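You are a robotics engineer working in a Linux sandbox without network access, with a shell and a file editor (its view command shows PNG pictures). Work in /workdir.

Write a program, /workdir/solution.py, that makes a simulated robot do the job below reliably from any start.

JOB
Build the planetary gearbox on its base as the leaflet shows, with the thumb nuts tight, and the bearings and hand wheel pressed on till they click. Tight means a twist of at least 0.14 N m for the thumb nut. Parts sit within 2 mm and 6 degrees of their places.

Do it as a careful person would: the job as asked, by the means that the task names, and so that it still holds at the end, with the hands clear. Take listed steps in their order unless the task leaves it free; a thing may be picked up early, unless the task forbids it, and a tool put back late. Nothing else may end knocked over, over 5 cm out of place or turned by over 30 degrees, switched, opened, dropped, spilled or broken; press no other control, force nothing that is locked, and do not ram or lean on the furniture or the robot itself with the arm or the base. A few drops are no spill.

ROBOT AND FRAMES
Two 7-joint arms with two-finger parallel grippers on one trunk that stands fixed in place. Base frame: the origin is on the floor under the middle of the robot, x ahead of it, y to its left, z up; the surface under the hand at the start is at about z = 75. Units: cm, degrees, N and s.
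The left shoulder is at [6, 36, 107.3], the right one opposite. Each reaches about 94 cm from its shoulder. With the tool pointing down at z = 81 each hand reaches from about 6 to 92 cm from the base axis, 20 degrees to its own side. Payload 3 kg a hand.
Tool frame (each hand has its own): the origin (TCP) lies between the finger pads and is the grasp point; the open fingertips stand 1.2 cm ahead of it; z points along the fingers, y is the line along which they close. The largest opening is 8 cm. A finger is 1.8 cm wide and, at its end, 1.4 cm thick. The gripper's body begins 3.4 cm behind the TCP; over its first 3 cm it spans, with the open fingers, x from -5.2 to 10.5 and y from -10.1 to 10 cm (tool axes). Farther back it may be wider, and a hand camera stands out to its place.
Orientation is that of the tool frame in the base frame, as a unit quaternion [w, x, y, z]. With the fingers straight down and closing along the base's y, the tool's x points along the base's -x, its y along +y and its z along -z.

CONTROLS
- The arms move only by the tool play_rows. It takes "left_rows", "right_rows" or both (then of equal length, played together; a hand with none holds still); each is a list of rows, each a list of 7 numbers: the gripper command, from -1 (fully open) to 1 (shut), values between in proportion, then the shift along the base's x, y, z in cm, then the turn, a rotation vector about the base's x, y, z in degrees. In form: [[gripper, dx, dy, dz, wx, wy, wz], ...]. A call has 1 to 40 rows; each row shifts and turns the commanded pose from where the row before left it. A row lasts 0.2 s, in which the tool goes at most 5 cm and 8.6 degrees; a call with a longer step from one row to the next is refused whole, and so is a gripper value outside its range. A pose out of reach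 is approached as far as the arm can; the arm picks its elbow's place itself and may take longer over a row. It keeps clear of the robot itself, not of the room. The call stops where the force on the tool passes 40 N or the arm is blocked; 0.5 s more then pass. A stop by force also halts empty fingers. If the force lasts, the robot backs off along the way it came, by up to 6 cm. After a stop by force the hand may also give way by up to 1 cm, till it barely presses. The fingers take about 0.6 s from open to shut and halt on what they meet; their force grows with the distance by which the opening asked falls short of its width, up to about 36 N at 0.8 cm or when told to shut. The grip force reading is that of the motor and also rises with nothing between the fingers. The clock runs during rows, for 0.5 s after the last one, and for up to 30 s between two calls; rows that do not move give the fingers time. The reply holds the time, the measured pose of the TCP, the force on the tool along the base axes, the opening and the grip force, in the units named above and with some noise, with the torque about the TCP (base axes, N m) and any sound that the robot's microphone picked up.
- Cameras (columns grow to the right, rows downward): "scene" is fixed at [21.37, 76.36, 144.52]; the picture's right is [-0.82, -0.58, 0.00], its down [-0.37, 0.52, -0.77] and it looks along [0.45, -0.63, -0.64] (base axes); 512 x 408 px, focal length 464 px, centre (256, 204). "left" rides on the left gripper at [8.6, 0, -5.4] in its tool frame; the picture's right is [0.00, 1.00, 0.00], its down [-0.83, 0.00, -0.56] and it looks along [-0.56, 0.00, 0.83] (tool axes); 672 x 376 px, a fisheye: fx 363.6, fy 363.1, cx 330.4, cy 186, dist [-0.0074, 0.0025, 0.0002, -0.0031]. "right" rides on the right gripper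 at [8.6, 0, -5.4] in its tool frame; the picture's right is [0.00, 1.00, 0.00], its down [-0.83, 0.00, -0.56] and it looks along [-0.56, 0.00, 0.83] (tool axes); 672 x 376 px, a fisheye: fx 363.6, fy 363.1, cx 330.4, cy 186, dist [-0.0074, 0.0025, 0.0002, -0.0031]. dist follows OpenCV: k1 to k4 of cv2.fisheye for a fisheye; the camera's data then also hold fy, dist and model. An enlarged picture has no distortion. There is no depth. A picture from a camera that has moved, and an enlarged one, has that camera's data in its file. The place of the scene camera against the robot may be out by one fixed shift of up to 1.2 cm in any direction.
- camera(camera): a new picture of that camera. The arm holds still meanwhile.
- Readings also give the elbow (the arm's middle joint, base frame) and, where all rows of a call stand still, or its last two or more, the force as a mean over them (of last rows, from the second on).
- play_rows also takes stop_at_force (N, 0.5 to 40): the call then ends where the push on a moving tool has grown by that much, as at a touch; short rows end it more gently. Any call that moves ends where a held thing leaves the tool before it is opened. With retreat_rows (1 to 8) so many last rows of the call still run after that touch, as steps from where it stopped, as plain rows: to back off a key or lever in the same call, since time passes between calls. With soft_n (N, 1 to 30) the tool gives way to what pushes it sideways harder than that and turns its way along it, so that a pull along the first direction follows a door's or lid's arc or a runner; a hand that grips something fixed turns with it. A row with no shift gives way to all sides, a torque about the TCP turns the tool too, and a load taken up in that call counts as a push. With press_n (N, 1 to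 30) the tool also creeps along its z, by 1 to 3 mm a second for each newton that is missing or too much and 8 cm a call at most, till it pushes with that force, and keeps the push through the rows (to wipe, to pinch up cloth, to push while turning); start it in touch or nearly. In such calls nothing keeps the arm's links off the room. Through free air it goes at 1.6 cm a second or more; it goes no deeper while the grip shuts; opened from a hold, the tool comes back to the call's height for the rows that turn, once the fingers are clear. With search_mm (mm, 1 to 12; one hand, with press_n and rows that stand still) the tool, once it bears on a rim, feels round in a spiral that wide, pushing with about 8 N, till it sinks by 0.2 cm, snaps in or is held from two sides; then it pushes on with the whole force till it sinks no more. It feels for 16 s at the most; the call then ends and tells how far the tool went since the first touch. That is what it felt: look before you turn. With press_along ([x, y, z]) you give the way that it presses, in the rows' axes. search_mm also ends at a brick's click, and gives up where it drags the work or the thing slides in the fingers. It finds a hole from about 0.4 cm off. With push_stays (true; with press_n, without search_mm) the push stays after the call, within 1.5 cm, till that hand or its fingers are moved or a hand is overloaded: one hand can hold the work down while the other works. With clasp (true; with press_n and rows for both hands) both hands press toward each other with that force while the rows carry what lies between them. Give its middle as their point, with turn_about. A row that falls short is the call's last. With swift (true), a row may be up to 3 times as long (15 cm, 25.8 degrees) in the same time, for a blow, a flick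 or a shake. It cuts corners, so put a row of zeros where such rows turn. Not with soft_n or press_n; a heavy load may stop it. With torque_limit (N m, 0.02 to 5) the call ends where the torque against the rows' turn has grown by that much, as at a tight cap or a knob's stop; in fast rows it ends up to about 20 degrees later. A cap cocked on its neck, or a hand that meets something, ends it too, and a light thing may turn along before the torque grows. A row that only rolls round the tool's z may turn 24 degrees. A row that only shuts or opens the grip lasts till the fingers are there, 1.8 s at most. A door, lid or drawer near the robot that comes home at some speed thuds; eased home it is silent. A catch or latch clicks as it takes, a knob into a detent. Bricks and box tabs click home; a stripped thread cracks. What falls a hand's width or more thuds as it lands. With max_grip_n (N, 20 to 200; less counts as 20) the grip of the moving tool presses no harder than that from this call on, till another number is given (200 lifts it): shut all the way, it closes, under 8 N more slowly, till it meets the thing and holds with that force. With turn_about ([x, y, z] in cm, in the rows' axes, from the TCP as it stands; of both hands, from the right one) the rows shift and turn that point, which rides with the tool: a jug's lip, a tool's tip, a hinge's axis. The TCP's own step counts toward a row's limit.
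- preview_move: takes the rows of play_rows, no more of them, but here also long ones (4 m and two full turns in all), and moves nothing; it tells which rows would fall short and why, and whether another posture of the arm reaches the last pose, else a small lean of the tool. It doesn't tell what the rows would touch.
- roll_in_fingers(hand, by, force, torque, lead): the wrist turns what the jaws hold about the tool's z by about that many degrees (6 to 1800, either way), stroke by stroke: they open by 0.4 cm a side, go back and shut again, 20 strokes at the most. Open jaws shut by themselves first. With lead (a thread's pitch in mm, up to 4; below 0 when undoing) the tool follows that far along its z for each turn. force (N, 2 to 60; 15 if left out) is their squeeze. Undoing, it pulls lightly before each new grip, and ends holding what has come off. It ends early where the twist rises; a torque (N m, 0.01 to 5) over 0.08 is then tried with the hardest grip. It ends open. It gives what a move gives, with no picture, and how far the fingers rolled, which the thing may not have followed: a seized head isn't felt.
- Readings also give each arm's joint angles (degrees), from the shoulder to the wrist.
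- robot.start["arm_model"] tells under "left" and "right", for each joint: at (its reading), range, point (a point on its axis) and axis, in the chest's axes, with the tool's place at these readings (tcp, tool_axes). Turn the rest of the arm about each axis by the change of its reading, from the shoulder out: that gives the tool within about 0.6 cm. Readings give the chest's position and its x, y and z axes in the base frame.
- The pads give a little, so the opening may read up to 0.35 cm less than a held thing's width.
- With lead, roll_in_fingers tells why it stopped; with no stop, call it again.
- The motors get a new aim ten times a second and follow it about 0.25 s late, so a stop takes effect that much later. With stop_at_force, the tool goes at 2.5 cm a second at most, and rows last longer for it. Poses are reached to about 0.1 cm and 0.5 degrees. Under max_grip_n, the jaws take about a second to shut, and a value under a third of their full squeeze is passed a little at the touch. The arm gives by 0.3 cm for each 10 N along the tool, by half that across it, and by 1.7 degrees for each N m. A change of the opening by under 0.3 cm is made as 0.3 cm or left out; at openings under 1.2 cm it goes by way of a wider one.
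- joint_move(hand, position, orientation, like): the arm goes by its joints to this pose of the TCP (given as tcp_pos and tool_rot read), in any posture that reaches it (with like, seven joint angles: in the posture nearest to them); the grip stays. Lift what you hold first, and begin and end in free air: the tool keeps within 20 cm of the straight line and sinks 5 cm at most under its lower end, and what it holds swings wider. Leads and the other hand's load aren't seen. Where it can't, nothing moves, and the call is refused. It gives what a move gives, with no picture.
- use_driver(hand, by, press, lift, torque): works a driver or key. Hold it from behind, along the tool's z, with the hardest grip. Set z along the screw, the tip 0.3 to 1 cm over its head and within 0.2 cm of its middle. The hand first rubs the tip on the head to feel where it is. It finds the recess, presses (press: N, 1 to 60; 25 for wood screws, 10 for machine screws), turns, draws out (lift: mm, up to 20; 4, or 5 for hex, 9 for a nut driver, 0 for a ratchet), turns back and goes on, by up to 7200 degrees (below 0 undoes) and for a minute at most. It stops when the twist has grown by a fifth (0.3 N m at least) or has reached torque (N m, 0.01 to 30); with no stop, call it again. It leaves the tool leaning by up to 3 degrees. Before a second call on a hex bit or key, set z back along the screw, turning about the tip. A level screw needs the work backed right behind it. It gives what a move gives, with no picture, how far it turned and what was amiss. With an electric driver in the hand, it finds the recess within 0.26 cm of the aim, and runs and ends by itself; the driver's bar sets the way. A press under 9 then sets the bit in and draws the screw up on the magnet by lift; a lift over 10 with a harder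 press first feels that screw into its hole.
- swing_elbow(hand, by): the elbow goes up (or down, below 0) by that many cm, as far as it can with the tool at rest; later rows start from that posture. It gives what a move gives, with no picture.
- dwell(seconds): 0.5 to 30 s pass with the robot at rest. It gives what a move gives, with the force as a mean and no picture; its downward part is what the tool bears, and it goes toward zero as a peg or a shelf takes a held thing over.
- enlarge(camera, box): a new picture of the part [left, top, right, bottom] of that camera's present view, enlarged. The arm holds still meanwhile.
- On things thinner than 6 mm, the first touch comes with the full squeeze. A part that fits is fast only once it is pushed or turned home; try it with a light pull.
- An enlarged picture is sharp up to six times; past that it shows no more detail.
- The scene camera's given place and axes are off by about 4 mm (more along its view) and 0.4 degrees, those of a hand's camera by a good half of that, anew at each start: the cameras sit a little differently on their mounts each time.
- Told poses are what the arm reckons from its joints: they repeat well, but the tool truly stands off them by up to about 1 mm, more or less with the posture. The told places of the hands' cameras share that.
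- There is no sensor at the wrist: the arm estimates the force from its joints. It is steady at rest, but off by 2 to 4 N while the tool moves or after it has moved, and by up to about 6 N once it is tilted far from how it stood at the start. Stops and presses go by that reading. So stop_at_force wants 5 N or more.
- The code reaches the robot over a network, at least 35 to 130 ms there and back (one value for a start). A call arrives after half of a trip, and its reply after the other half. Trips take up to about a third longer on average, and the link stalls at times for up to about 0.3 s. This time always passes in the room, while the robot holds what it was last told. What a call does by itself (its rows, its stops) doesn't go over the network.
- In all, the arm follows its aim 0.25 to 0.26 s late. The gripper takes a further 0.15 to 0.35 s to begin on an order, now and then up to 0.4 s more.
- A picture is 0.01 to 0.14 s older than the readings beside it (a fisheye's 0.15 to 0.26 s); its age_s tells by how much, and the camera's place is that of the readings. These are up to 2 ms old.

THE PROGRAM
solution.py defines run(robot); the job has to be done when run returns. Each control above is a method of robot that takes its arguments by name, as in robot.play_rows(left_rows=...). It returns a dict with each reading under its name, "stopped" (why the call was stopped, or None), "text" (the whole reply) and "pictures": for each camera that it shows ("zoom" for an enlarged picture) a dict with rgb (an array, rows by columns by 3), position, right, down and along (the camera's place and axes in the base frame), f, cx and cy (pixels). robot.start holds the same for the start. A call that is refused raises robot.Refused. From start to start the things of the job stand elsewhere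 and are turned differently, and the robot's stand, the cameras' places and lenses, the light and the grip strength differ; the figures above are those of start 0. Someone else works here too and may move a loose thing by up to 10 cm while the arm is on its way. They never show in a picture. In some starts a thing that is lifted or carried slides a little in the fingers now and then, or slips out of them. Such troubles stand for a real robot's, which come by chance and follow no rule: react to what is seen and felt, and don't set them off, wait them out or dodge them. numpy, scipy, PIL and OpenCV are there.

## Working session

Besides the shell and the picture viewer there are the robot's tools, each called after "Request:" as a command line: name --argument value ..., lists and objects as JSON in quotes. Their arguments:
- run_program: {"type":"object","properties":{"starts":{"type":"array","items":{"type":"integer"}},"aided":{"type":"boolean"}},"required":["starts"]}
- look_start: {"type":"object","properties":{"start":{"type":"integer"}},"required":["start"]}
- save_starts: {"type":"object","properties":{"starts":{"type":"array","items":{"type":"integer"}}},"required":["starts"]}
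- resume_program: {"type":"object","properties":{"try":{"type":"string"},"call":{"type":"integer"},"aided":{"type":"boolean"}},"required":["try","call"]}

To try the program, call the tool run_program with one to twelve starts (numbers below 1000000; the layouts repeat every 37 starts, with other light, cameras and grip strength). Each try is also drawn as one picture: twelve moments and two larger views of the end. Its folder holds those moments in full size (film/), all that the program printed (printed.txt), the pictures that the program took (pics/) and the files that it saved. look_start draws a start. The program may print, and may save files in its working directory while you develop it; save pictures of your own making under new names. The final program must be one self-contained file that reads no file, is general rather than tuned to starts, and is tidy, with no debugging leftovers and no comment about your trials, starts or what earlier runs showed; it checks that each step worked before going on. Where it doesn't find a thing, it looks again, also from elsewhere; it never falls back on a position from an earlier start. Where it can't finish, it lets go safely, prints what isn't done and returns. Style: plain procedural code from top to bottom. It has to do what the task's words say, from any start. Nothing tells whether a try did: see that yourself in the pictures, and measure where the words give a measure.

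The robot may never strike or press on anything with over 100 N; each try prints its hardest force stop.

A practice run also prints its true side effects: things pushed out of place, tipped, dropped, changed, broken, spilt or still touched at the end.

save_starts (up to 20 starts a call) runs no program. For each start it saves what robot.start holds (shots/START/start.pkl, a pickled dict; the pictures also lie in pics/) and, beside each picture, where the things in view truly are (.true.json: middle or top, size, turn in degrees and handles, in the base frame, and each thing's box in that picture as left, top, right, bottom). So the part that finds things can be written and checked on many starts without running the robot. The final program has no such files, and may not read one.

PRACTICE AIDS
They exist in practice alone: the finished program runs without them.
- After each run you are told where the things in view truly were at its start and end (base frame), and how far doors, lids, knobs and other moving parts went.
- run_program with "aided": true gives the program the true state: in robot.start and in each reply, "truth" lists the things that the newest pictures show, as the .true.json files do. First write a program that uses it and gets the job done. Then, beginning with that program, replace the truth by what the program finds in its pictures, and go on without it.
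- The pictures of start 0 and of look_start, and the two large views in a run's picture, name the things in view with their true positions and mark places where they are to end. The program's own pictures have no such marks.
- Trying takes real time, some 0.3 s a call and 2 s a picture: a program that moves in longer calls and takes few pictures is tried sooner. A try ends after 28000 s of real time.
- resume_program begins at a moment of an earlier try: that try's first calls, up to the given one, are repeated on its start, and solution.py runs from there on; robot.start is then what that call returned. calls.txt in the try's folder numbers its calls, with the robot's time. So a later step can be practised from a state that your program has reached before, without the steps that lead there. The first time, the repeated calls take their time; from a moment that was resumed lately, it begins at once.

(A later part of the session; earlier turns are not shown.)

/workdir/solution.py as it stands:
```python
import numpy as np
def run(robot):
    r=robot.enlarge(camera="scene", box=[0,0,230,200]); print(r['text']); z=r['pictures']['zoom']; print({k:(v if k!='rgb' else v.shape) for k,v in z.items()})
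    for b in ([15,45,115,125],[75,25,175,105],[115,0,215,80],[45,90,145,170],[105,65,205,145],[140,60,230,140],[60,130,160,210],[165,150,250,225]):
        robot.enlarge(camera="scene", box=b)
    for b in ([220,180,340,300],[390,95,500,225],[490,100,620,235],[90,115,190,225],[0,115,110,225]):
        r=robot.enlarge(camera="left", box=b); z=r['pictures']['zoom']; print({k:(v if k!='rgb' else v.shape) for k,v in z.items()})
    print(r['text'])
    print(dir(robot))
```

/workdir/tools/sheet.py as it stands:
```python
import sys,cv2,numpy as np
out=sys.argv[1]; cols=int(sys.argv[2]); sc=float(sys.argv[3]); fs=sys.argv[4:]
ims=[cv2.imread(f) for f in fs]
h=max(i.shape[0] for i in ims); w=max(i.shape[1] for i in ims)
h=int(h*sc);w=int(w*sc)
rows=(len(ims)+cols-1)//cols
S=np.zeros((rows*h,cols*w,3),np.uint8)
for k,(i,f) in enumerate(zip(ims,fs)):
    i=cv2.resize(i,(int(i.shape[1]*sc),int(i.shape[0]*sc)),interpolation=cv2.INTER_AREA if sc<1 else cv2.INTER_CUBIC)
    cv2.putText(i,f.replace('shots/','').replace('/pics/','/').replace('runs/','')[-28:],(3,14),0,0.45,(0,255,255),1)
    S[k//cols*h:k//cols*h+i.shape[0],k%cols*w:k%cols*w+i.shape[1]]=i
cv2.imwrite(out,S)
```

Request:
run_program --starts '[0]' --aided true

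```text
start 0: the program ran to its end; ended at 2 s after 14 calls; force stops 0; side effects: none; picture: runs/003_start0/film.png
truly, at the start (base frame, cm): gearbox base middle [81.6, 14.0, 79.4], turned -20.0 degrees; output carrier middle [74.4, 32.2, 76.9], turned -97.0 degrees; upper carrier middle [74.4, -2.4, 76.4], turned 73.0 degrees; planet gear middle [65.3, 39.2, 76.0], turned -97.0 degrees; planet gear middle [64.8, 34.8, 76.0], turned -80.0 degrees; planet gear middle [64.3, 30.3, 76.0], turned -63.0 degrees; ring gear middle [75.4, 42.6, 76.0], turned -97.0 degrees; planet gear middle [66.0, 2.0, 76.0], turned -90.0 degrees; planet gear middle [66.0, -2.5, 76.0], turned -73.0 degrees; planet gear middle [66.0, -7.0, 76.0], turned -56.0 degrees; ring gear middle [75.7, -11.5, 76.0], turned -90.0 degrees; sun gear middle [65.8, 43.7, 76.5], turned -97.0 degrees; input gear middle [66.0, -11.5, 77.5], turned -90.0 degrees; spacer ring middle [76.6, 53.1, 76.0], turned -97.0 degrees; gearbox cover middle [75.7, -22.0, 75.9], turned -90.0 degrees; large bearing middle [66.4, 48.2, 75.8], turned -97.0 degrees
truly, at the end (base frame, cm): gearbox base middle [81.6, 14.0, 79.4], turned -20.0 degrees; output carrier middle [74.4, 32.2, 76.9], turned -97.0 degrees; upper carrier middle [74.4, -2.4, 76.4], turned 73.0 degrees; planet gear middle [65.3, 39.2, 76.0], turned -97.0 degrees; planet gear middle [64.8, 34.8, 76.0], turned -80.0 degrees; planet gear middle [64.3, 30.3, 76.0], turned -63.0 degrees; ring gear middle [75.4, 42.6, 76.0], turned -97.0 degrees; planet gear middle [66.0, 2.0, 76.0], turned -90.0 degrees; planet gear middle [66.0, -2.5, 76.0], turned -73.0 degrees; planet gear middle [66.0, -7.0, 76.0], turned -56.0 degrees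; ring gear middle [75.7, -11.5, 76.0], turned -90.0 degrees; sun gear middle [65.8, 43.7, 76.5], turned -97.0 degrees; input gear middle [66.0, -11.5, 77.5], turned -90.0 degrees; spacer ring middle [76.6, 53.1, 76.0], turned -97.0 degrees; gearbox cover middle [75.7, -22.0, 75.9], turned -90.0 degrees; large bearing middle [66.4, 48.2, 75.8], turned -97.0 degrees
2.04 times; it has an f, cx and cy of its own
{'position': array([ 21.37,  76.36, 144.52]), 'right': array([-0.8161, -0.5779,  0.    ]), 'down': array([-0.3676,  0.5191, -0.7716]), 'along': array([ 0.4459, -0.6297, -0.6361]), 'f': 946.5, 'cx': 522.2, 'cy': 416.2, 'age_s': 0.039, 'rgb': (408, 512, 3)}
{'position': array([ 48.91,  21.49, 112.5 ]), 'right': array([0.0017, 1.    , 0.002 ]), 'down': array([ 0.8265, -0.0026,  0.5628]), 'along': array([ 5.628e-01,  6.000e-04, -8.265e-01]), 'f': 1903.9, 'cx': 619.1, 'cy': 32.2, 'age_s': 0.243, 'rgb': (672, 672, 3)}
{'position': array([ 48.91,  21.5 , 112.49]), 'right': array([0.0019, 1.    , 0.0021]), 'down': array([ 0.8265, -0.0028,  0.5629]), 'along': array([ 5.629e-01,  6.000e-04, -8.265e-01]), 'f': 1705.3, 'cx': -245.8, 'cy': 473.0, 'age_s': 0.23, 'rgb': (672, 672, 3)}
{'position': array([ 48.91,  21.5 , 112.49]), 'right': array([0.0019, 1.    , 0.0021]), 'down': array([ 0.8264, -0.0028,  0.563 ]), 'along': array([ 5.630e-01,  6.000e-04, -8.264e-01]), 'f': 1143.8, 'cx': -538.2, 'cy': 415.1, 'age_s': 0.237, 'rgb': (672, 672, 3)}
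{'position': array([ 48.91,  21.5 , 112.5 ]), 'right': array([0.002 , 1.    , 0.0021]), 'down': array([ 0.8264, -0.0029,  0.563 ]), 'along': array([ 5.630e-01,  6.000e-04, -8.264e-01]), 'f': 1738.9, 'cx': 1380.4, 'cy': 429.4, 'age_s': 0.234, 'rgb': (672, 672, 3)}
{'position': array([ 48.9,  21.5, 112.5]), 'right': array([0.0019, 1.    , 0.0021]), 'down': array([ 0.8264, -0.0028,  0.5631]), 'along': array([ 5.631e-01,  6.000e-04, -8.264e-01]), 'f': 1067.5, 'cx': 1414.9, 'cy': 405.7, 'age_s': 0.241, 'rgb': (672, 672, 3)}
2.94 times; it has an f, cx and cy of its own
['Refused', '__class__', '__delattr__', '__dict__', '__dir__', '__doc__', '__eq__', '__firstlineno__', '__format__', '__ge__', '__getattr__', '__getattribute__', '__getstate__', '__gt__', '__hash__', '__init__', '__init_subclass__', '__le__', '__lt__', '__module__', '__ne__', '__new__', '__reduce__', '__reduce_ex__', '__repr__', '__setattr__', '__sizeof__', '__static_attributes__', '__str__', '__subclasshook__', '__weakref__', '_answer', '_n', 'start']
```

```bash
cd /workdir; ls runs/003_start0 runs/003_start0/pics; cat runs/003_start0/calls.txt; python3 tools/sheet.py tmp/a.png 3 1.2 runs/003_start0/pics/00[1-9]*zoom*.png; python3 tools/sheet.py tmp/b.png 3 1 runs/003_start0/pics/01*zoom*.png
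```

```text
runs/003_start0:
calls.txt
film
film.png
pics
printed.txt
solution.py

runs/003_start0/pics:
000_left.json
000_left.png
000_right.json
000_right.png
000_scene.json
000_scene.png
001_zoom.json
001_zoom.png
002_zoom.json
002_zoom.png
003_zoom.json
003_zoom.png
004_zoom.json
004_zoom.png
005_zoom.json
005_zoom.png
006_zoom.json
006_zoom.png
007_zoom.json
007_zoom.png
008_zoom.json
008_zoom.png
009_zoom.json
009_zoom.png
010_zoom.json
010_zoom.png
011_zoom.json
011_zoom.png
012_zoom.json
012_zoom.png
013_zoom.json
013_zoom.png
014_zoom.json
014_zoom.png
1 0.1 s enlarge
2 0.2 s enlarge
3 0.3 s enlarge
4 0.5 s enlarge
5 0.6 s enlarge
6 0.7 s enlarge
7 0.8 s enlarge
8 0.9 s enlarge
9 1.0 s enlarge
10 1.1 s enlarge
11 1.2 s enlarge
12 1.4 s enlarge
13 1.5 s enlarge
14 1.6 s enlarge
```

View /workdir/tmp/a.png

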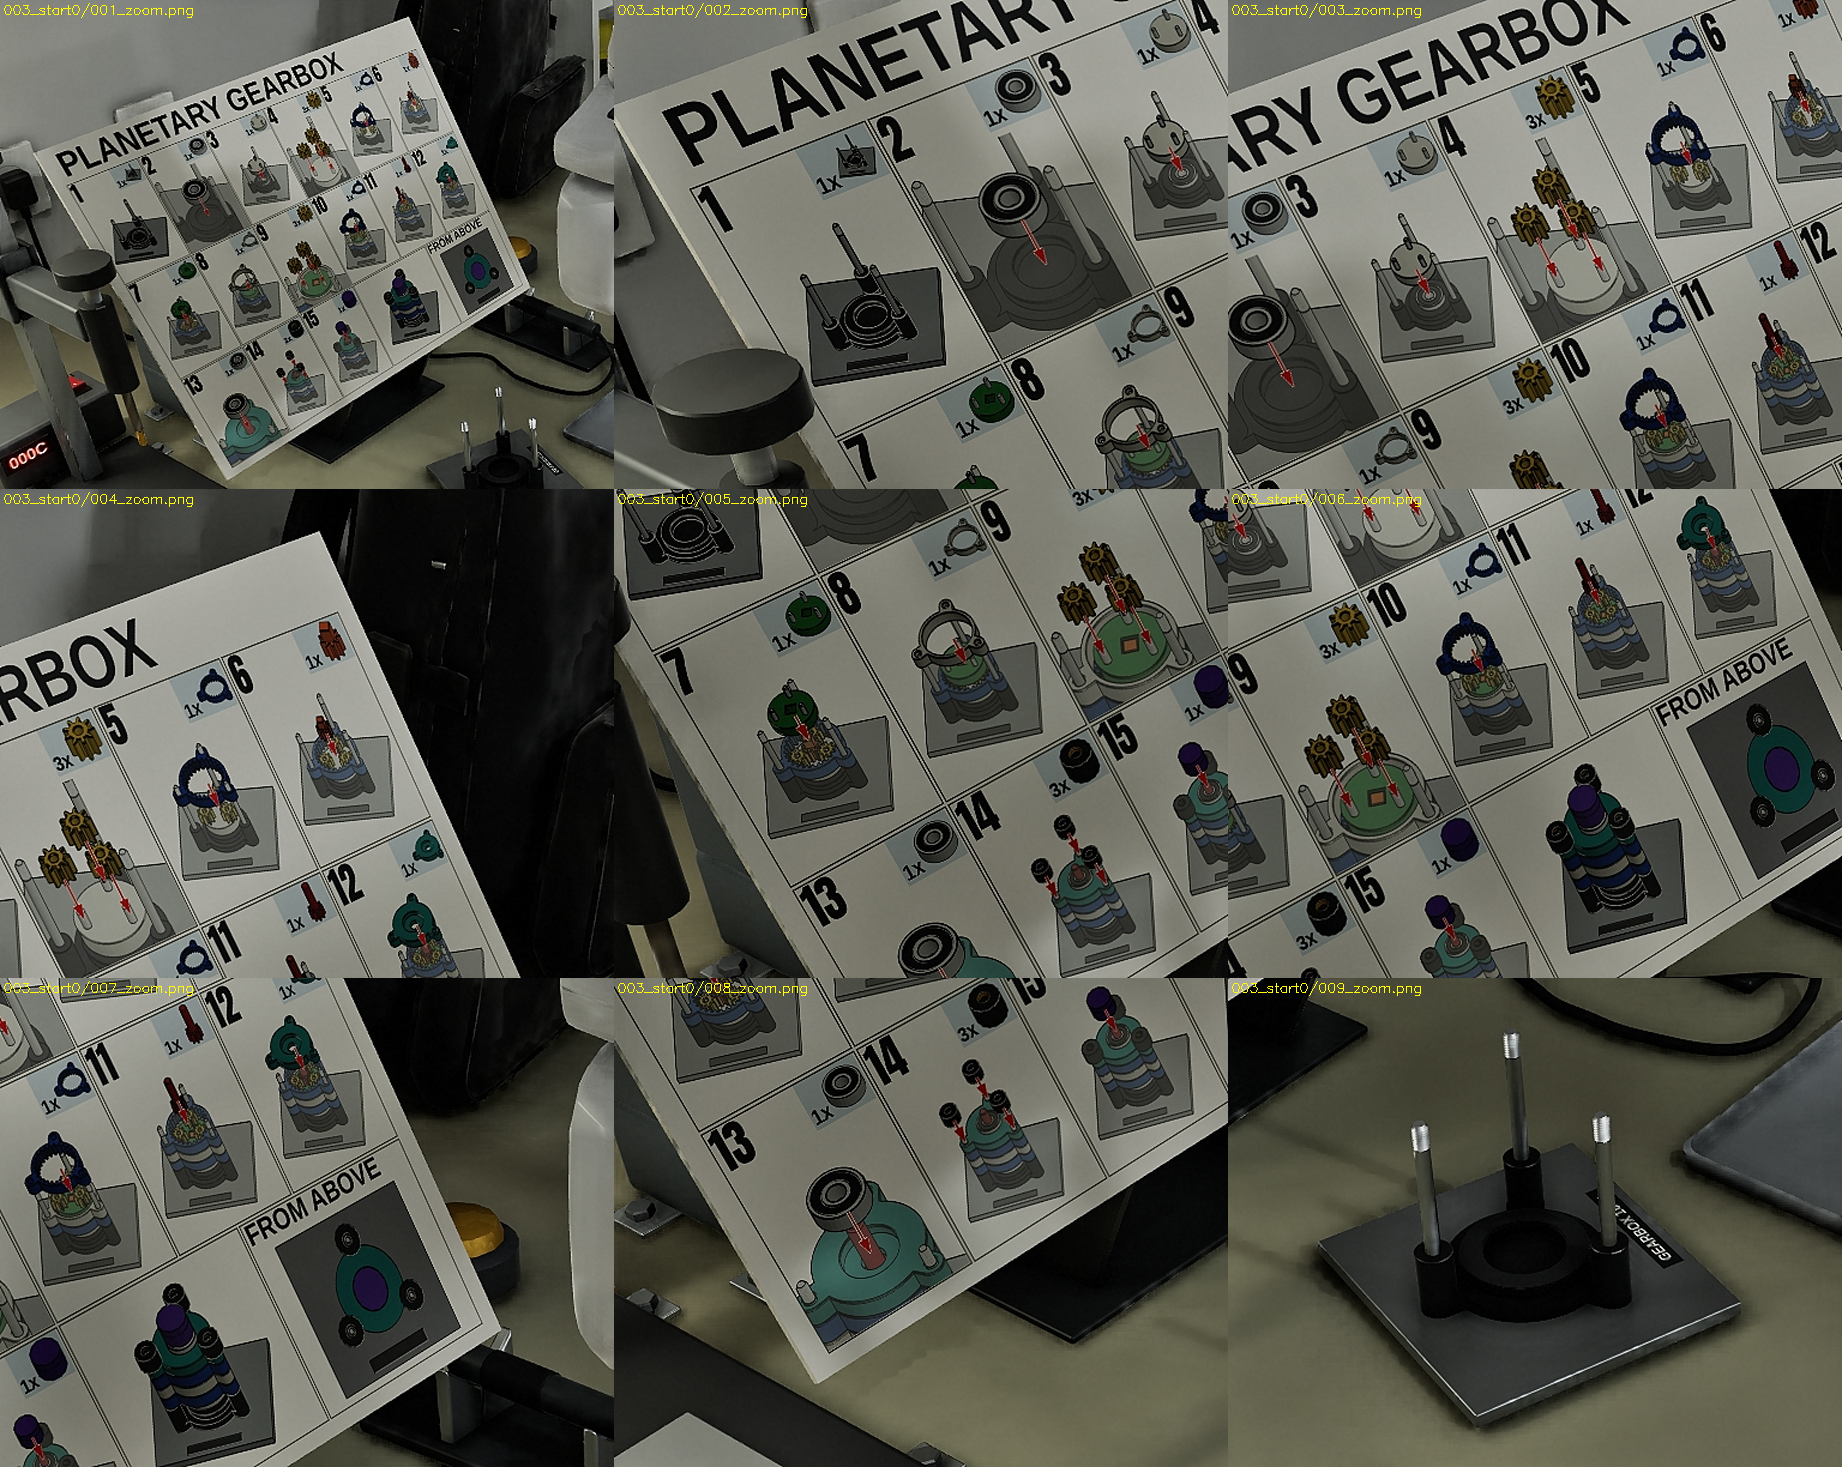

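View /workdir/tmp/b.png

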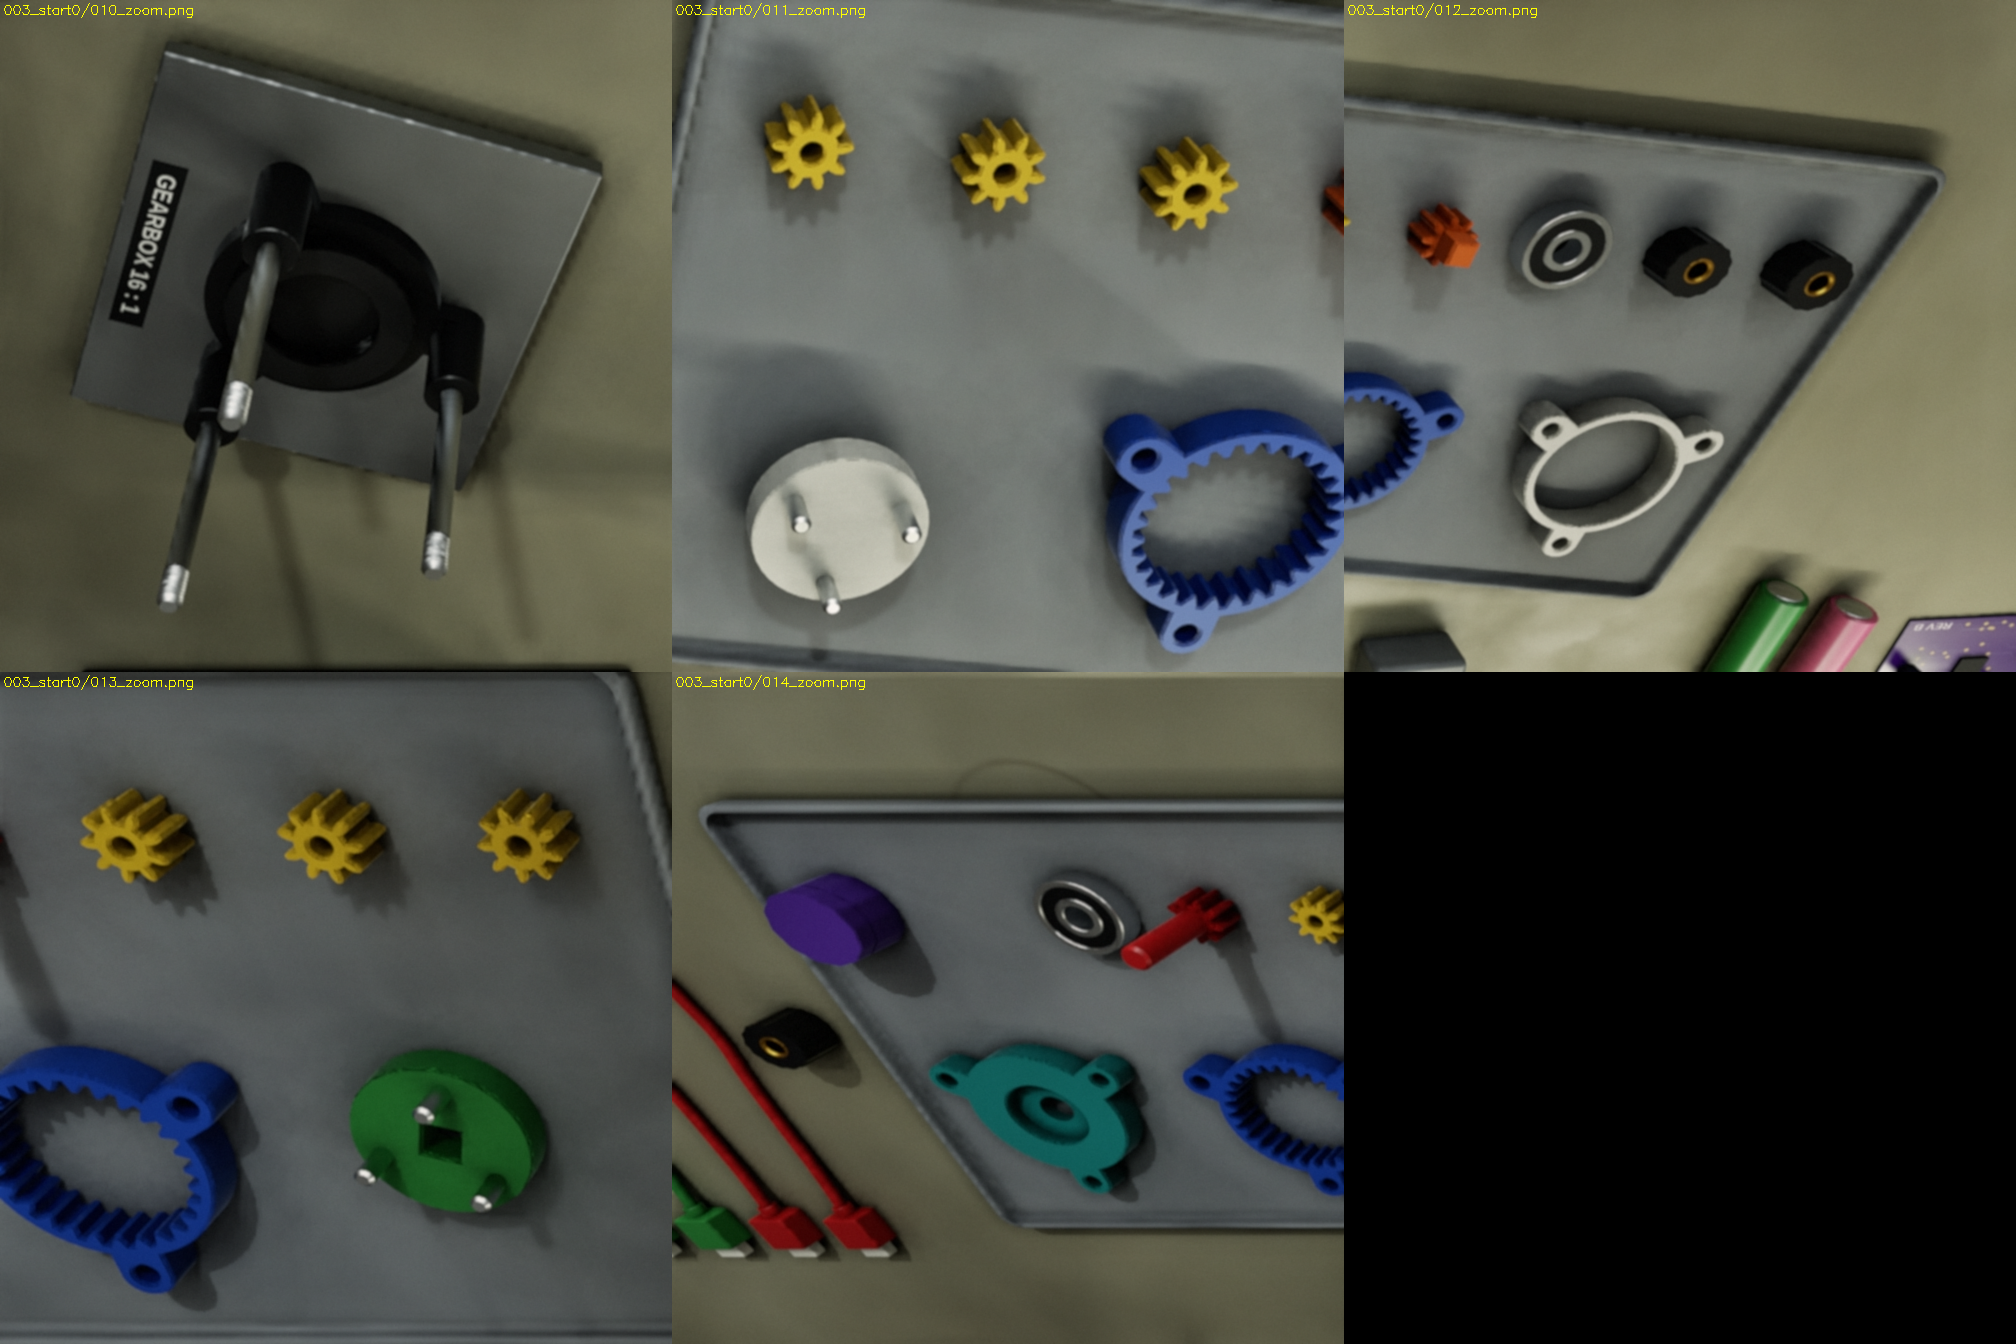

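```bash
cd /workdir; cat > tools/lib0.py <<'E'
import numpy as np, json
from scipy.spatial.transform import Rotation as Rot
DOWN=np.diag([-1.,1,-1])
S={}
def Rz(a): return Rot.from_euler('z',a,degrees=True).as_matrix()
def Ry(a): return Rot.from_euler('y',a,degrees=True).as_matrix()
def Rx(a): return Rot.from_euler('x',a,degrees=True).as_matrix()
def init(robot):
    S['robot']=robot; S['r']=dict(robot.start); S['g']={'left':-1,'right':-1}
def upd(r):
    S['r'].update(r); return r
def pose(h):
    r=S['r']; q=r[h+'_tool_rot']
    return np.array(r[h+'_tcp_pos'],float), Rot.from_quat([q[1],q[2],q[3],q[0]]).as_matrix()
def play(h,rows,**k):
    return upd(S['robot'].play_rows(**{h+'_rows':[[float(v) for v in x] for x in rows]},**k))
def move(h,p,R=None,v=4,w=8,still=1,**k):
    p0,R0=pose(h)
    if R is None: R=R0
    d=np.array(p,float)-p0; rv=Rot.from_matrix(R@R0.T).as_rotvec(degrees=True)
    n=int(max(1,np.ceil(np.linalg.norm(d)/v),np.ceil(np.linalg.norm(rv)/w)))
    rows=[[S['g'][h],*(d/n),*(rv/n)]]*n+[[S['g'][h],0,0,0,0,0,0]]*still
    for i in range(0,len(rows),40):
        r=play(h,rows[i:i+40],**k)
        if r['stopped']: print('stopped',r['stopped']); break
    return r
def grip(h,w,**k):
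    S['g'][h]=float(np.clip(1-w/4,-1,1))
    return play(h,[[S['g'][h],0,0,0,0,0,0]]+[[S['g'][h],0,0,0,0,0,0]]*2,**k)
CAMP=np.array([8.6,0,-5.4]); CR=np.array([[0,1,0],[-0.8264,0,-0.563],[-0.563,0,0.8264]])
def pix(h,P):
    p,R=pose(h); c=CR@(R.T@(np.array(P)-p)-CAMP)
    r=np.hypot(c[0],c[1]); th=np.arctan2(r,c[2])
    return np.array([330.4,186])+363.4*th*c[:2]/max(r,1e-9), np.linalg.norm(c)
def zoom(h,P,rad):
    u,d=pix(h,P); s=max(363*rad/d,10)
    box=[int(max(0,u[0]-s)),int(max(0,u[1]-s)),int(min(672,u[0]+s)),int(min(376,u[1]+s))]
    return S['robot'].enlarge(camera=h,box=box)
def view(h,P,dist,yaw,tilt,off=0):
    R=Rz(yaw)@Ry(tilt)@DOWN
    a=R@(CR.T@np.array([0,np.sin(np.radians(off)),np.cos(np.radians(off))]))
    return move(h,np.array(P)-a*dist-R@CAMP,R)
def short(r,h):
    return {k.replace(h+'_',''):v for k,v in r.items() if k.startswith(h) and 'elbow' not in k}
E
cat > tools/e1.py <<'E'
def run(robot):
    init(robot)
    B=np.array([81.6,14,79.])
    h='left'
    for yaw,tilt,dist in [(0,0,22),(0,34,24),(-60,0,22),(-120,0,22),(-60,0,22),(0,0,22),(60,0,22),(120,0,22),(60,0,22),(0,-25,25)]:
        r=view(h,B,dist,yaw,tilt)
        print(yaw,tilt,short(r,h), list(r['pictures'].keys()) if 'pictures' in r else None)
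        z=zoom(h,B,6)
        print([ (t['name'],t['centre'],t['size'],t['yaw']) for t in z.get('truth',[]) ] if isinstance(z.get('truth'),list) else z.get('truth'))
    print(r['text'])
    move(h,[62,14,95],DOWN)
    # look at the left hand from the right
    R=Rz(90)@Ry(-56)@DOWN
    r=view('right',[62,14,97],30,90,-50); print(short(r,'right'))
    robot.camera(camera='right')
    zoom('right',[62,14,97],7)
    r=view('right',[62,14,97],30,45,-45); print(short(r,'right'))
    move(h,[62,14,95],Rz(-45)@DOWN)
    robot.camera(camera='right')
    zoom('right',[62,14,97],7)
    grip(h,0)
    zoom('right',[62,14,97],7)
    robot.camera(camera='left')
    move('right',[60,-25,100],DOWN)
    for P in ([66,-27,76],[66,-17,76],[71,-30,76]):
        view('right',P,15,0,0)
        z=zoom('right',P,4); print(z.get('truth'))
E
cat tools/lib0.py tools/e1.py > solution.py
```

```text
(no output)
```

Request:
run_program --starts '[0]' --aided true

```text
start 0: the program ran to its end; ended at 43 s after 38 calls; force stops 0; side effects: none; picture: runs/004_start0/film.png
truly, at the start (base frame, cm): gearbox base middle [81.6, 14.0, 79.4], turned -20.0 degrees; output carrier middle [74.4, 32.2, 76.9], turned -97.0 degrees; upper carrier middle [74.4, -2.4, 76.4], turned 73.0 degrees; planet gear middle [65.3, 39.2, 76.0], turned -97.0 degrees; planet gear middle [64.8, 34.8, 76.0], turned -80.0 degrees; planet gear middle [64.3, 30.3, 76.0], turned -63.0 degrees; ring gear middle [75.4, 42.6, 76.0], turned -97.0 degrees; planet gear middle [66.0, 2.0, 76.0], turned -90.0 degrees; planet gear middle [66.0, -2.5, 76.0], turned -73.0 degrees; planet gear middle [66.0, -7.0, 76.0], turned -56.0 degrees; ring gear middle [75.7, -11.5, 76.0], turned -90.0 degrees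; sun gear middle [65.8, 43.7, 76.5], turned -97.0 degrees; input gear middle [66.0, -11.5, 77.5], turned -90.0 degrees; spacer ring middle [76.6, 53.1, 76.0], turned -97.0 degrees; gearbox cover middle [75.7, -22.0, 75.9], turned -90.0 degrees; large bearing middle [66.4, 48.2, 75.8], turned -97.0 degrees
truly, at the end (base frame, cm): gearbox base middle [81.6, 14.0, 79.4], turned -20.0 degrees; output carrier middle [74.4, 32.2, 76.9], turned -97.0 degrees; upper carrier middle [74.4, -2.4, 76.4], turned 73.0 degrees; planet gear middle [65.3, 39.2, 76.0], turned -97.0 degrees; planet gear middle [64.8, 34.8, 76.0], turned -80.0 degrees; planet gear middle [64.3, 30.3, 76.0], turned -63.0 degrees; ring gear middle [75.4, 42.6, 76.0], turned -97.0 degrees; planet gear middle [66.0, 2.0, 76.0], turned -90.0 degrees; planet gear middle [66.0, -2.5, 76.0], turned -73.0 degrees; planet gear middle [66.0, -7.0, 76.0], turned -56.0 degrees; ring gear middle [75.7, -11.5, 76.0], turned -90.0 degrees; sun gear middle [65.8, 43.7, 76.5], turned -97.0 degrees; input gear middle [66.0, -11.5, 77.5], turned -90.0 degrees; spacer ring middle [76.6, 53.1, 76.0], turned -97.0 degrees; gearbox cover middle [75.7, -22.0, 75.9], turned -90.0 degrees; large bearing middle [66.4, 48.2, 75.8], turned -97.0 degrees
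6, 53.1, 76.0], 'size': [7.6, 7.3, 1.1], 'yaw': -97.0, 'tilt': 0, 'foot_top_z': [75.4, 76.5]}, {'name': 'gearbox cover', 'centre': [75.7, -22.0, 75.9], 'size': [7.6, 7.3, 1.0], 'yaw': -90.0, 'tilt': 0, 'foot_top_z': [75.4, 76.4]}, {'name': 'large bearing', 'centre': [66.4, 48.2, 75.8], 'size': [3.0, 3.0, 0.9], 'yaw': -97.0, 'tilt': 0, 'foot_top_z': [75.4, 76.3]}]
[{'name': 'gearbox base', 'centre': [81.6, 14.0, 79.4], 'size': [12.0, 11.0, 8.9], 'yaw': -20.0, 'tilt': 0, 'foot_top_z': [75.0, 83.9]}, {'name': 'output carrier', 'centre': [74.4, 32.2, 76.9], 'size': [4.5, 4.5, 2.9], 'yaw': -97.0, 'tilt': 0, 'foot_top_z': [75.5, 78.4]}, {'name': 'upper carrier', 'centre': [74.4, -2.4, 76.4], 'size': [4.5, 4.5, 2.1], 'yaw': 73.0, 'tilt': 0, 'foot_top_z': [75.4, 77.5]}, {'name': 'planet gear', 'centre': [65.3, 39.2, 76.0], 'size': [1.8, 1.9, 1.2], 'yaw': -97.0, 'tilt': 0, 'foot_top_z': [75.4, 76.6]}, {'name': 'planet gear', 'centre': [64.8, 34.8, 76.0], 'size': [1.8, 1.9, 1.2], 'yaw': -80.0, 'tilt': 0, 'foot_top_z': [75.4, 76.6]}, {'name': 'planet gear', 'centre': [64.3, 30.3, 76.0], 'size': [1.8, 1.9, 1.2], 'yaw': -63.0, 'tilt': 0, 'foot_top_z': [75.4, 76.6]}, {'name': 'ring gear', 'centre': [75.4, 42.6, 76.0], 'size': [7.6, 7.3, 1.2], 'yaw': -97.0, 'tilt': 0, 'foot_top_z': [75.4, 76.6]}, {'name': 'planet gear', 'centre': [66.0, 2.0, 76.0], 'size': [1.8, 1.9, 1.2], 'yaw': -90.0, 'tilt': 0, 'foot_top_z': [75.4, 76.6]}, {'name': 'planet gear', 'centre': [66.0, -2.5, 76.0], 'size': [1.8, 1.9, 1.2], 'yaw': -73.0, 'tilt': 0, 'foot_top_z': [75.4, 76.6]}, {'name': 'planet gear', 'centre': [66.0, -7.0, 76.0], 'size': [1.8, 1.9, 1.2], 'yaw': -56.0, 'tilt': 0, 'foot_top_z': [75.4, 76.6]}, {'name': 'ring gear', 'centre': [75.7, -11.5, 76.0], 'size': [7.6, 7.3, 1.2], 'yaw': -90.0, 'tilt':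 0, 'foot_top_z': [75.4, 76.6]}, {'name': 'sun gear', 'centre': [65.8, 43.7, 76.5], 'size': [1.8, 1.9, 2.3], 'yaw': -97.0, 'tilt': 0, 'foot_top_z': [75.4, 77.7]}, {'name': 'input gear', 'centre': [66.0, -11.5, 77.5], 'size': [1.8, 1.9, 4.1], 'yaw': -90.0, 'tilt': 0, 'foot_top_z': [75.4, 79.5]}, {'name': 'spacer ring', 'centre': [76.6, 53.1, 76.0], 'size': [7.6, 7.3, 1.1], 'yaw': -97.0, 'tilt': 0, 'foot_top_z': [75.4, 76.5]}, {'name': 'gearbox cover', 'centre': [75.7, -22.0, 75.9], 'size': [7.6, 7.3, 1.0], 'yaw': -90.0, 'tilt': 0, 'foot_top_z': [75.4, 76.4]}, {'name': 'large bearing', 'centre': [66.4, 48.2, 75.8], 'size': [3.0, 3.0, 0.9], 'yaw': -97.0, 'tilt': 0, 'foot_top_z': [75.4, 76.3]}]
```

```bash
cd /workdir; cut -c1-420 runs/004_start0/printed.txt | grep -v "^\[" | head -60; ls runs/004_start0/pics | grep png | tr '\n' ' '; fs=$(ls runs/004_start0/pics/*.png | grep -v 000_); python3 tools/sheet.py tmp/a.png 4 0.75 $(echo "$fs" | head -10);python3 tools/sheet.py tmp/b.png 3 1 $(echo "$fs" | tail -n +11)
```

```text
0 0 {'tcp_pos': [77.73, 14.05, 91.71], 'tool_rot': [-0.001, 0.0, 1.0, 0.0], 'wrist_force': [0.5, -0.4, -0.9], 'moment': [0.03, 0.17, -0.07], 'gripper_width': 7.99, 'grip_force': 0.0, 'joint angles': [14.0, 46.2, 4.5, 72.0, -3.7, 62.0, 18.7], "left joints allow a turn about the tool's z of": [240.0, -110.0]} []
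0 34 {'tcp_pos': [79.79, 13.95, 92.26], 'tool_rot': [-0.078, 0.001, 0.997, -0.001], 'wrist_force': [-0.5, -0.1, -0.1], 'moment': [-0.13, 0.1, 0.09], 'gripper_width': 7.99, 'grip_force': 0.0, 'joint angles': [14.1, 64.9, 5.0, 36.2, -2.0, 87.6, 16.7], 'left hand out of reach, approached as far as the arm can': 'row 2 (row 2: the arm is stretched; short by 1.2 cm and 5.0 degrees)', "left joints allow a turn about the to
-60 0 {'tcp_pos': [79.7, 17.39, 91.82], 'tool_rot': [0.002, 0.501, 0.866, 0.0], 'wrist_force': [-0.3, 1.1, 0.3], 'moment': [-0.14, 0.0, -0.1], 'gripper_width': 7.99, 'grip_force': 0.1, 'joint angles': [5.7, 49.1, 13.0, 67.9, -10.8, 63.9, -41.0], "left joints allow a turn about the tool's z of": [180.0, -170.0]} []
-120 0 {'tcp_pos': [83.47, 17.31, 91.78], 'tool_rot': [0.0, 0.866, 0.5, 0.002], 'wrist_force': [-1.0, 0.9, 1.0], 'moment': [-0.27, -0.02, -0.14], 'gripper_width': 7.99, 'grip_force': 0.0, 'joint angles': [4.7, 62.8, 20.3, 44.4, -18.9, 74.9, -100.7], "left joints allow a turn about the tool's z of": [110.0, -230.0]} []
-60 0 {'tcp_pos': [79.68, 17.29, 91.78], 'tool_rot': [0.0, 0.498, 0.867, 0.0], 'wrist_force': [2.4, -0.2, 1.4], 'moment': [0.11, 0.28, 0.1], 'gripper_width': 7.99, 'grip_force': 0.0, 'joint angles': [6.1, 49.2, 12.5, 67.6, -10.5, 64.3, -40.8], "left joints allow a turn about the tool's z of": [180.0, -170.0]} []
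0 0 {'tcp_pos': [77.92, 13.96, 91.85], 'tool_rot': [0.001, 0.0, 1.0, -0.003], 'wrist_force': [0.1, 1.4, -0.3], 'moment': [-0.2, 0.09, -0.03], 'gripper_width': 7.99, 'grip_force': 0.0, 'joint angles': [14.9, 46.3, 3.0, 71.7, -2.2, 61.9, 18.0], "left joints allow a turn about the tool's z of": [240.0, -110.0]} []
60 0 {'tcp_pos': [79.64, 10.76, 91.67], 'tool_rot': [-0.001, -0.499, 0.866, 0.0], 'wrist_force': [1.6, -0.3, 0.6], 'moment': [0.05, 0.28, -0.1], 'gripper_width': 7.99, 'grip_force': 0.1, 'joint angles': [22.7, 54.2, -6.6, 58.1, 5.9, 68.2, 76.5], "left joints allow a turn about the tool's z of": [300.0, -50.0]} []
120 0 {'tcp_pos': [82.45, 10.81, 91.73], 'tool_rot': [0.002, 0.797, -0.604, 0.0], 'wrist_force': [-0.3, 1.6, 0.1], 'moment': [-0.25, 0.11, -0.01], 'gripper_width': 7.99, 'grip_force': 0.1, 'joint angles': [24.4, 72.1, -22.6, 27.1, 21.9, 82.8, 119.8], 'left hand out of reach, approached as far as the arm can': 'row 7 (row 7: joint 7 at its end (1 is at the shoulder); short by 0.5 cm and 7.0 degrees)', "left joints all
60 0 {'tcp_pos': [79.64, 10.67, 91.81], 'tool_rot': [0.001, -0.498, 0.867, -0.002], 'wrist_force': [-0.1, 0.0, 0.4], 'moment': [-0.02, 0.08, -0.12], 'gripper_width': 7.99, 'grip_force': 0.0, 'joint angles': [33.1, 56.3, -25.3, 58.2, 22.3, 69.4, 70.1], "left joints allow a turn about the tool's z of": [300.0, -50.0]} []
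0 -25 {'tcp_pos': [70.21, 14.01, 90.59], 'tool_rot': [0.218, -0.001, 0.976, 0.001], 'wrist_force': [1.1, 1.1, -1.1], 'moment': [-0.3, 0.05, 0.1], 'gripper_width': 7.99, 'grip_force': 0.1, 'joint angles': [43.4, 29.7, -24.1, 115.6, 5.8, 13.8, 19.3], "left joints allow a turn about the tool's z of": [270.0, -140.0]} []
time_s: 23.1
left_tcp_pos: [70.21, 14.01, 90.59]
left_tool_rot: [0.218, -0.001, 0.976, 0.001]
left_wrist_force: [1.1, 1.1, -1.1]
left_moment: [-0.3, 0.05, 0.1]
left_gripper_width: 7.99
left_grip_force: 0.1
left_joint angles: [43.4, 29.7, -24.1, 115.6, 5.8, 13.8, 19.3]
left_elbow: [24.41, 23.21, 130.99]
right_tcp_pos: [61.94, -24.56, 105.86]
right_tool_rot: [0.0, 0.0, 1.0, 0.0]
right_wrist_force: [-1.5, -0.3, 0.2]
right_moment: [0.18, -0.03, 0.2]
right_gripper_width: 7.99
right_grip_force: 0.1
right_joint angles: [6.9, 4.6, 4.8, 114.7, -0.5, 60.7, 11.9]
right_elbow: [16.59, -33.99, 138.08]
left joints allow a turn about the tool's z of: [270.0, -140.0]
chest position: [0.01, 0.01, 107.29]
chest axes: [[1.0, 0.0001, 0.0], [-0.0001, 1.0, 0.0], [0.0, 0.0, 1.0]]
{'tcp_pos': [61.96, -6.28, 103.09], 'tool_rot': [-0.299, 0.641, -0.64, -0.3], 'wrist_force': [-2.7, 0.8, 1.4], 'moment': [0.1, 0.08, 0.03], 'gripper_width': 7.99, 'grip_force': 0.2, 'joint angles': [3.9, 13.5, 15.8, 115.3, 60.7, 51.5, -111.4], "right joints allow a turn about the tool's z of": [230.0, -100.0]}
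{'tcp_pos': [48.11, 0.18, 104.91], 'tool_rot': [0.354, -0.351, 0.854, 0.147], 'wrist_force': [1.0, 0.1, 1.2], 'moment': [0.17, 0.08, 0.25], 'gripper_width': 7.99, 'grip_force': 0.1, 'joint angles': [19.0, -4.1, 31.7, 139.2, 77.7, -2.7, -71.8], "right joints allow a turn about the tool's z of": [50.0, -80.0]}
000_left.png 000_right.png 000_scene.png 002_zoom.png 004_zoom.png 007_zoom.png 009_zoom.png 012_zoom.png 014_zoom.png 017_zoom.png 019_zoom.png 021_zoom.png 024_zoom.png 028_right.png 029_zoom.png 032_right.png 033_zoom.png 036_zoom.png 037_left.png 040_zoom.png 043_zoom.png 045_zoom.png 
```

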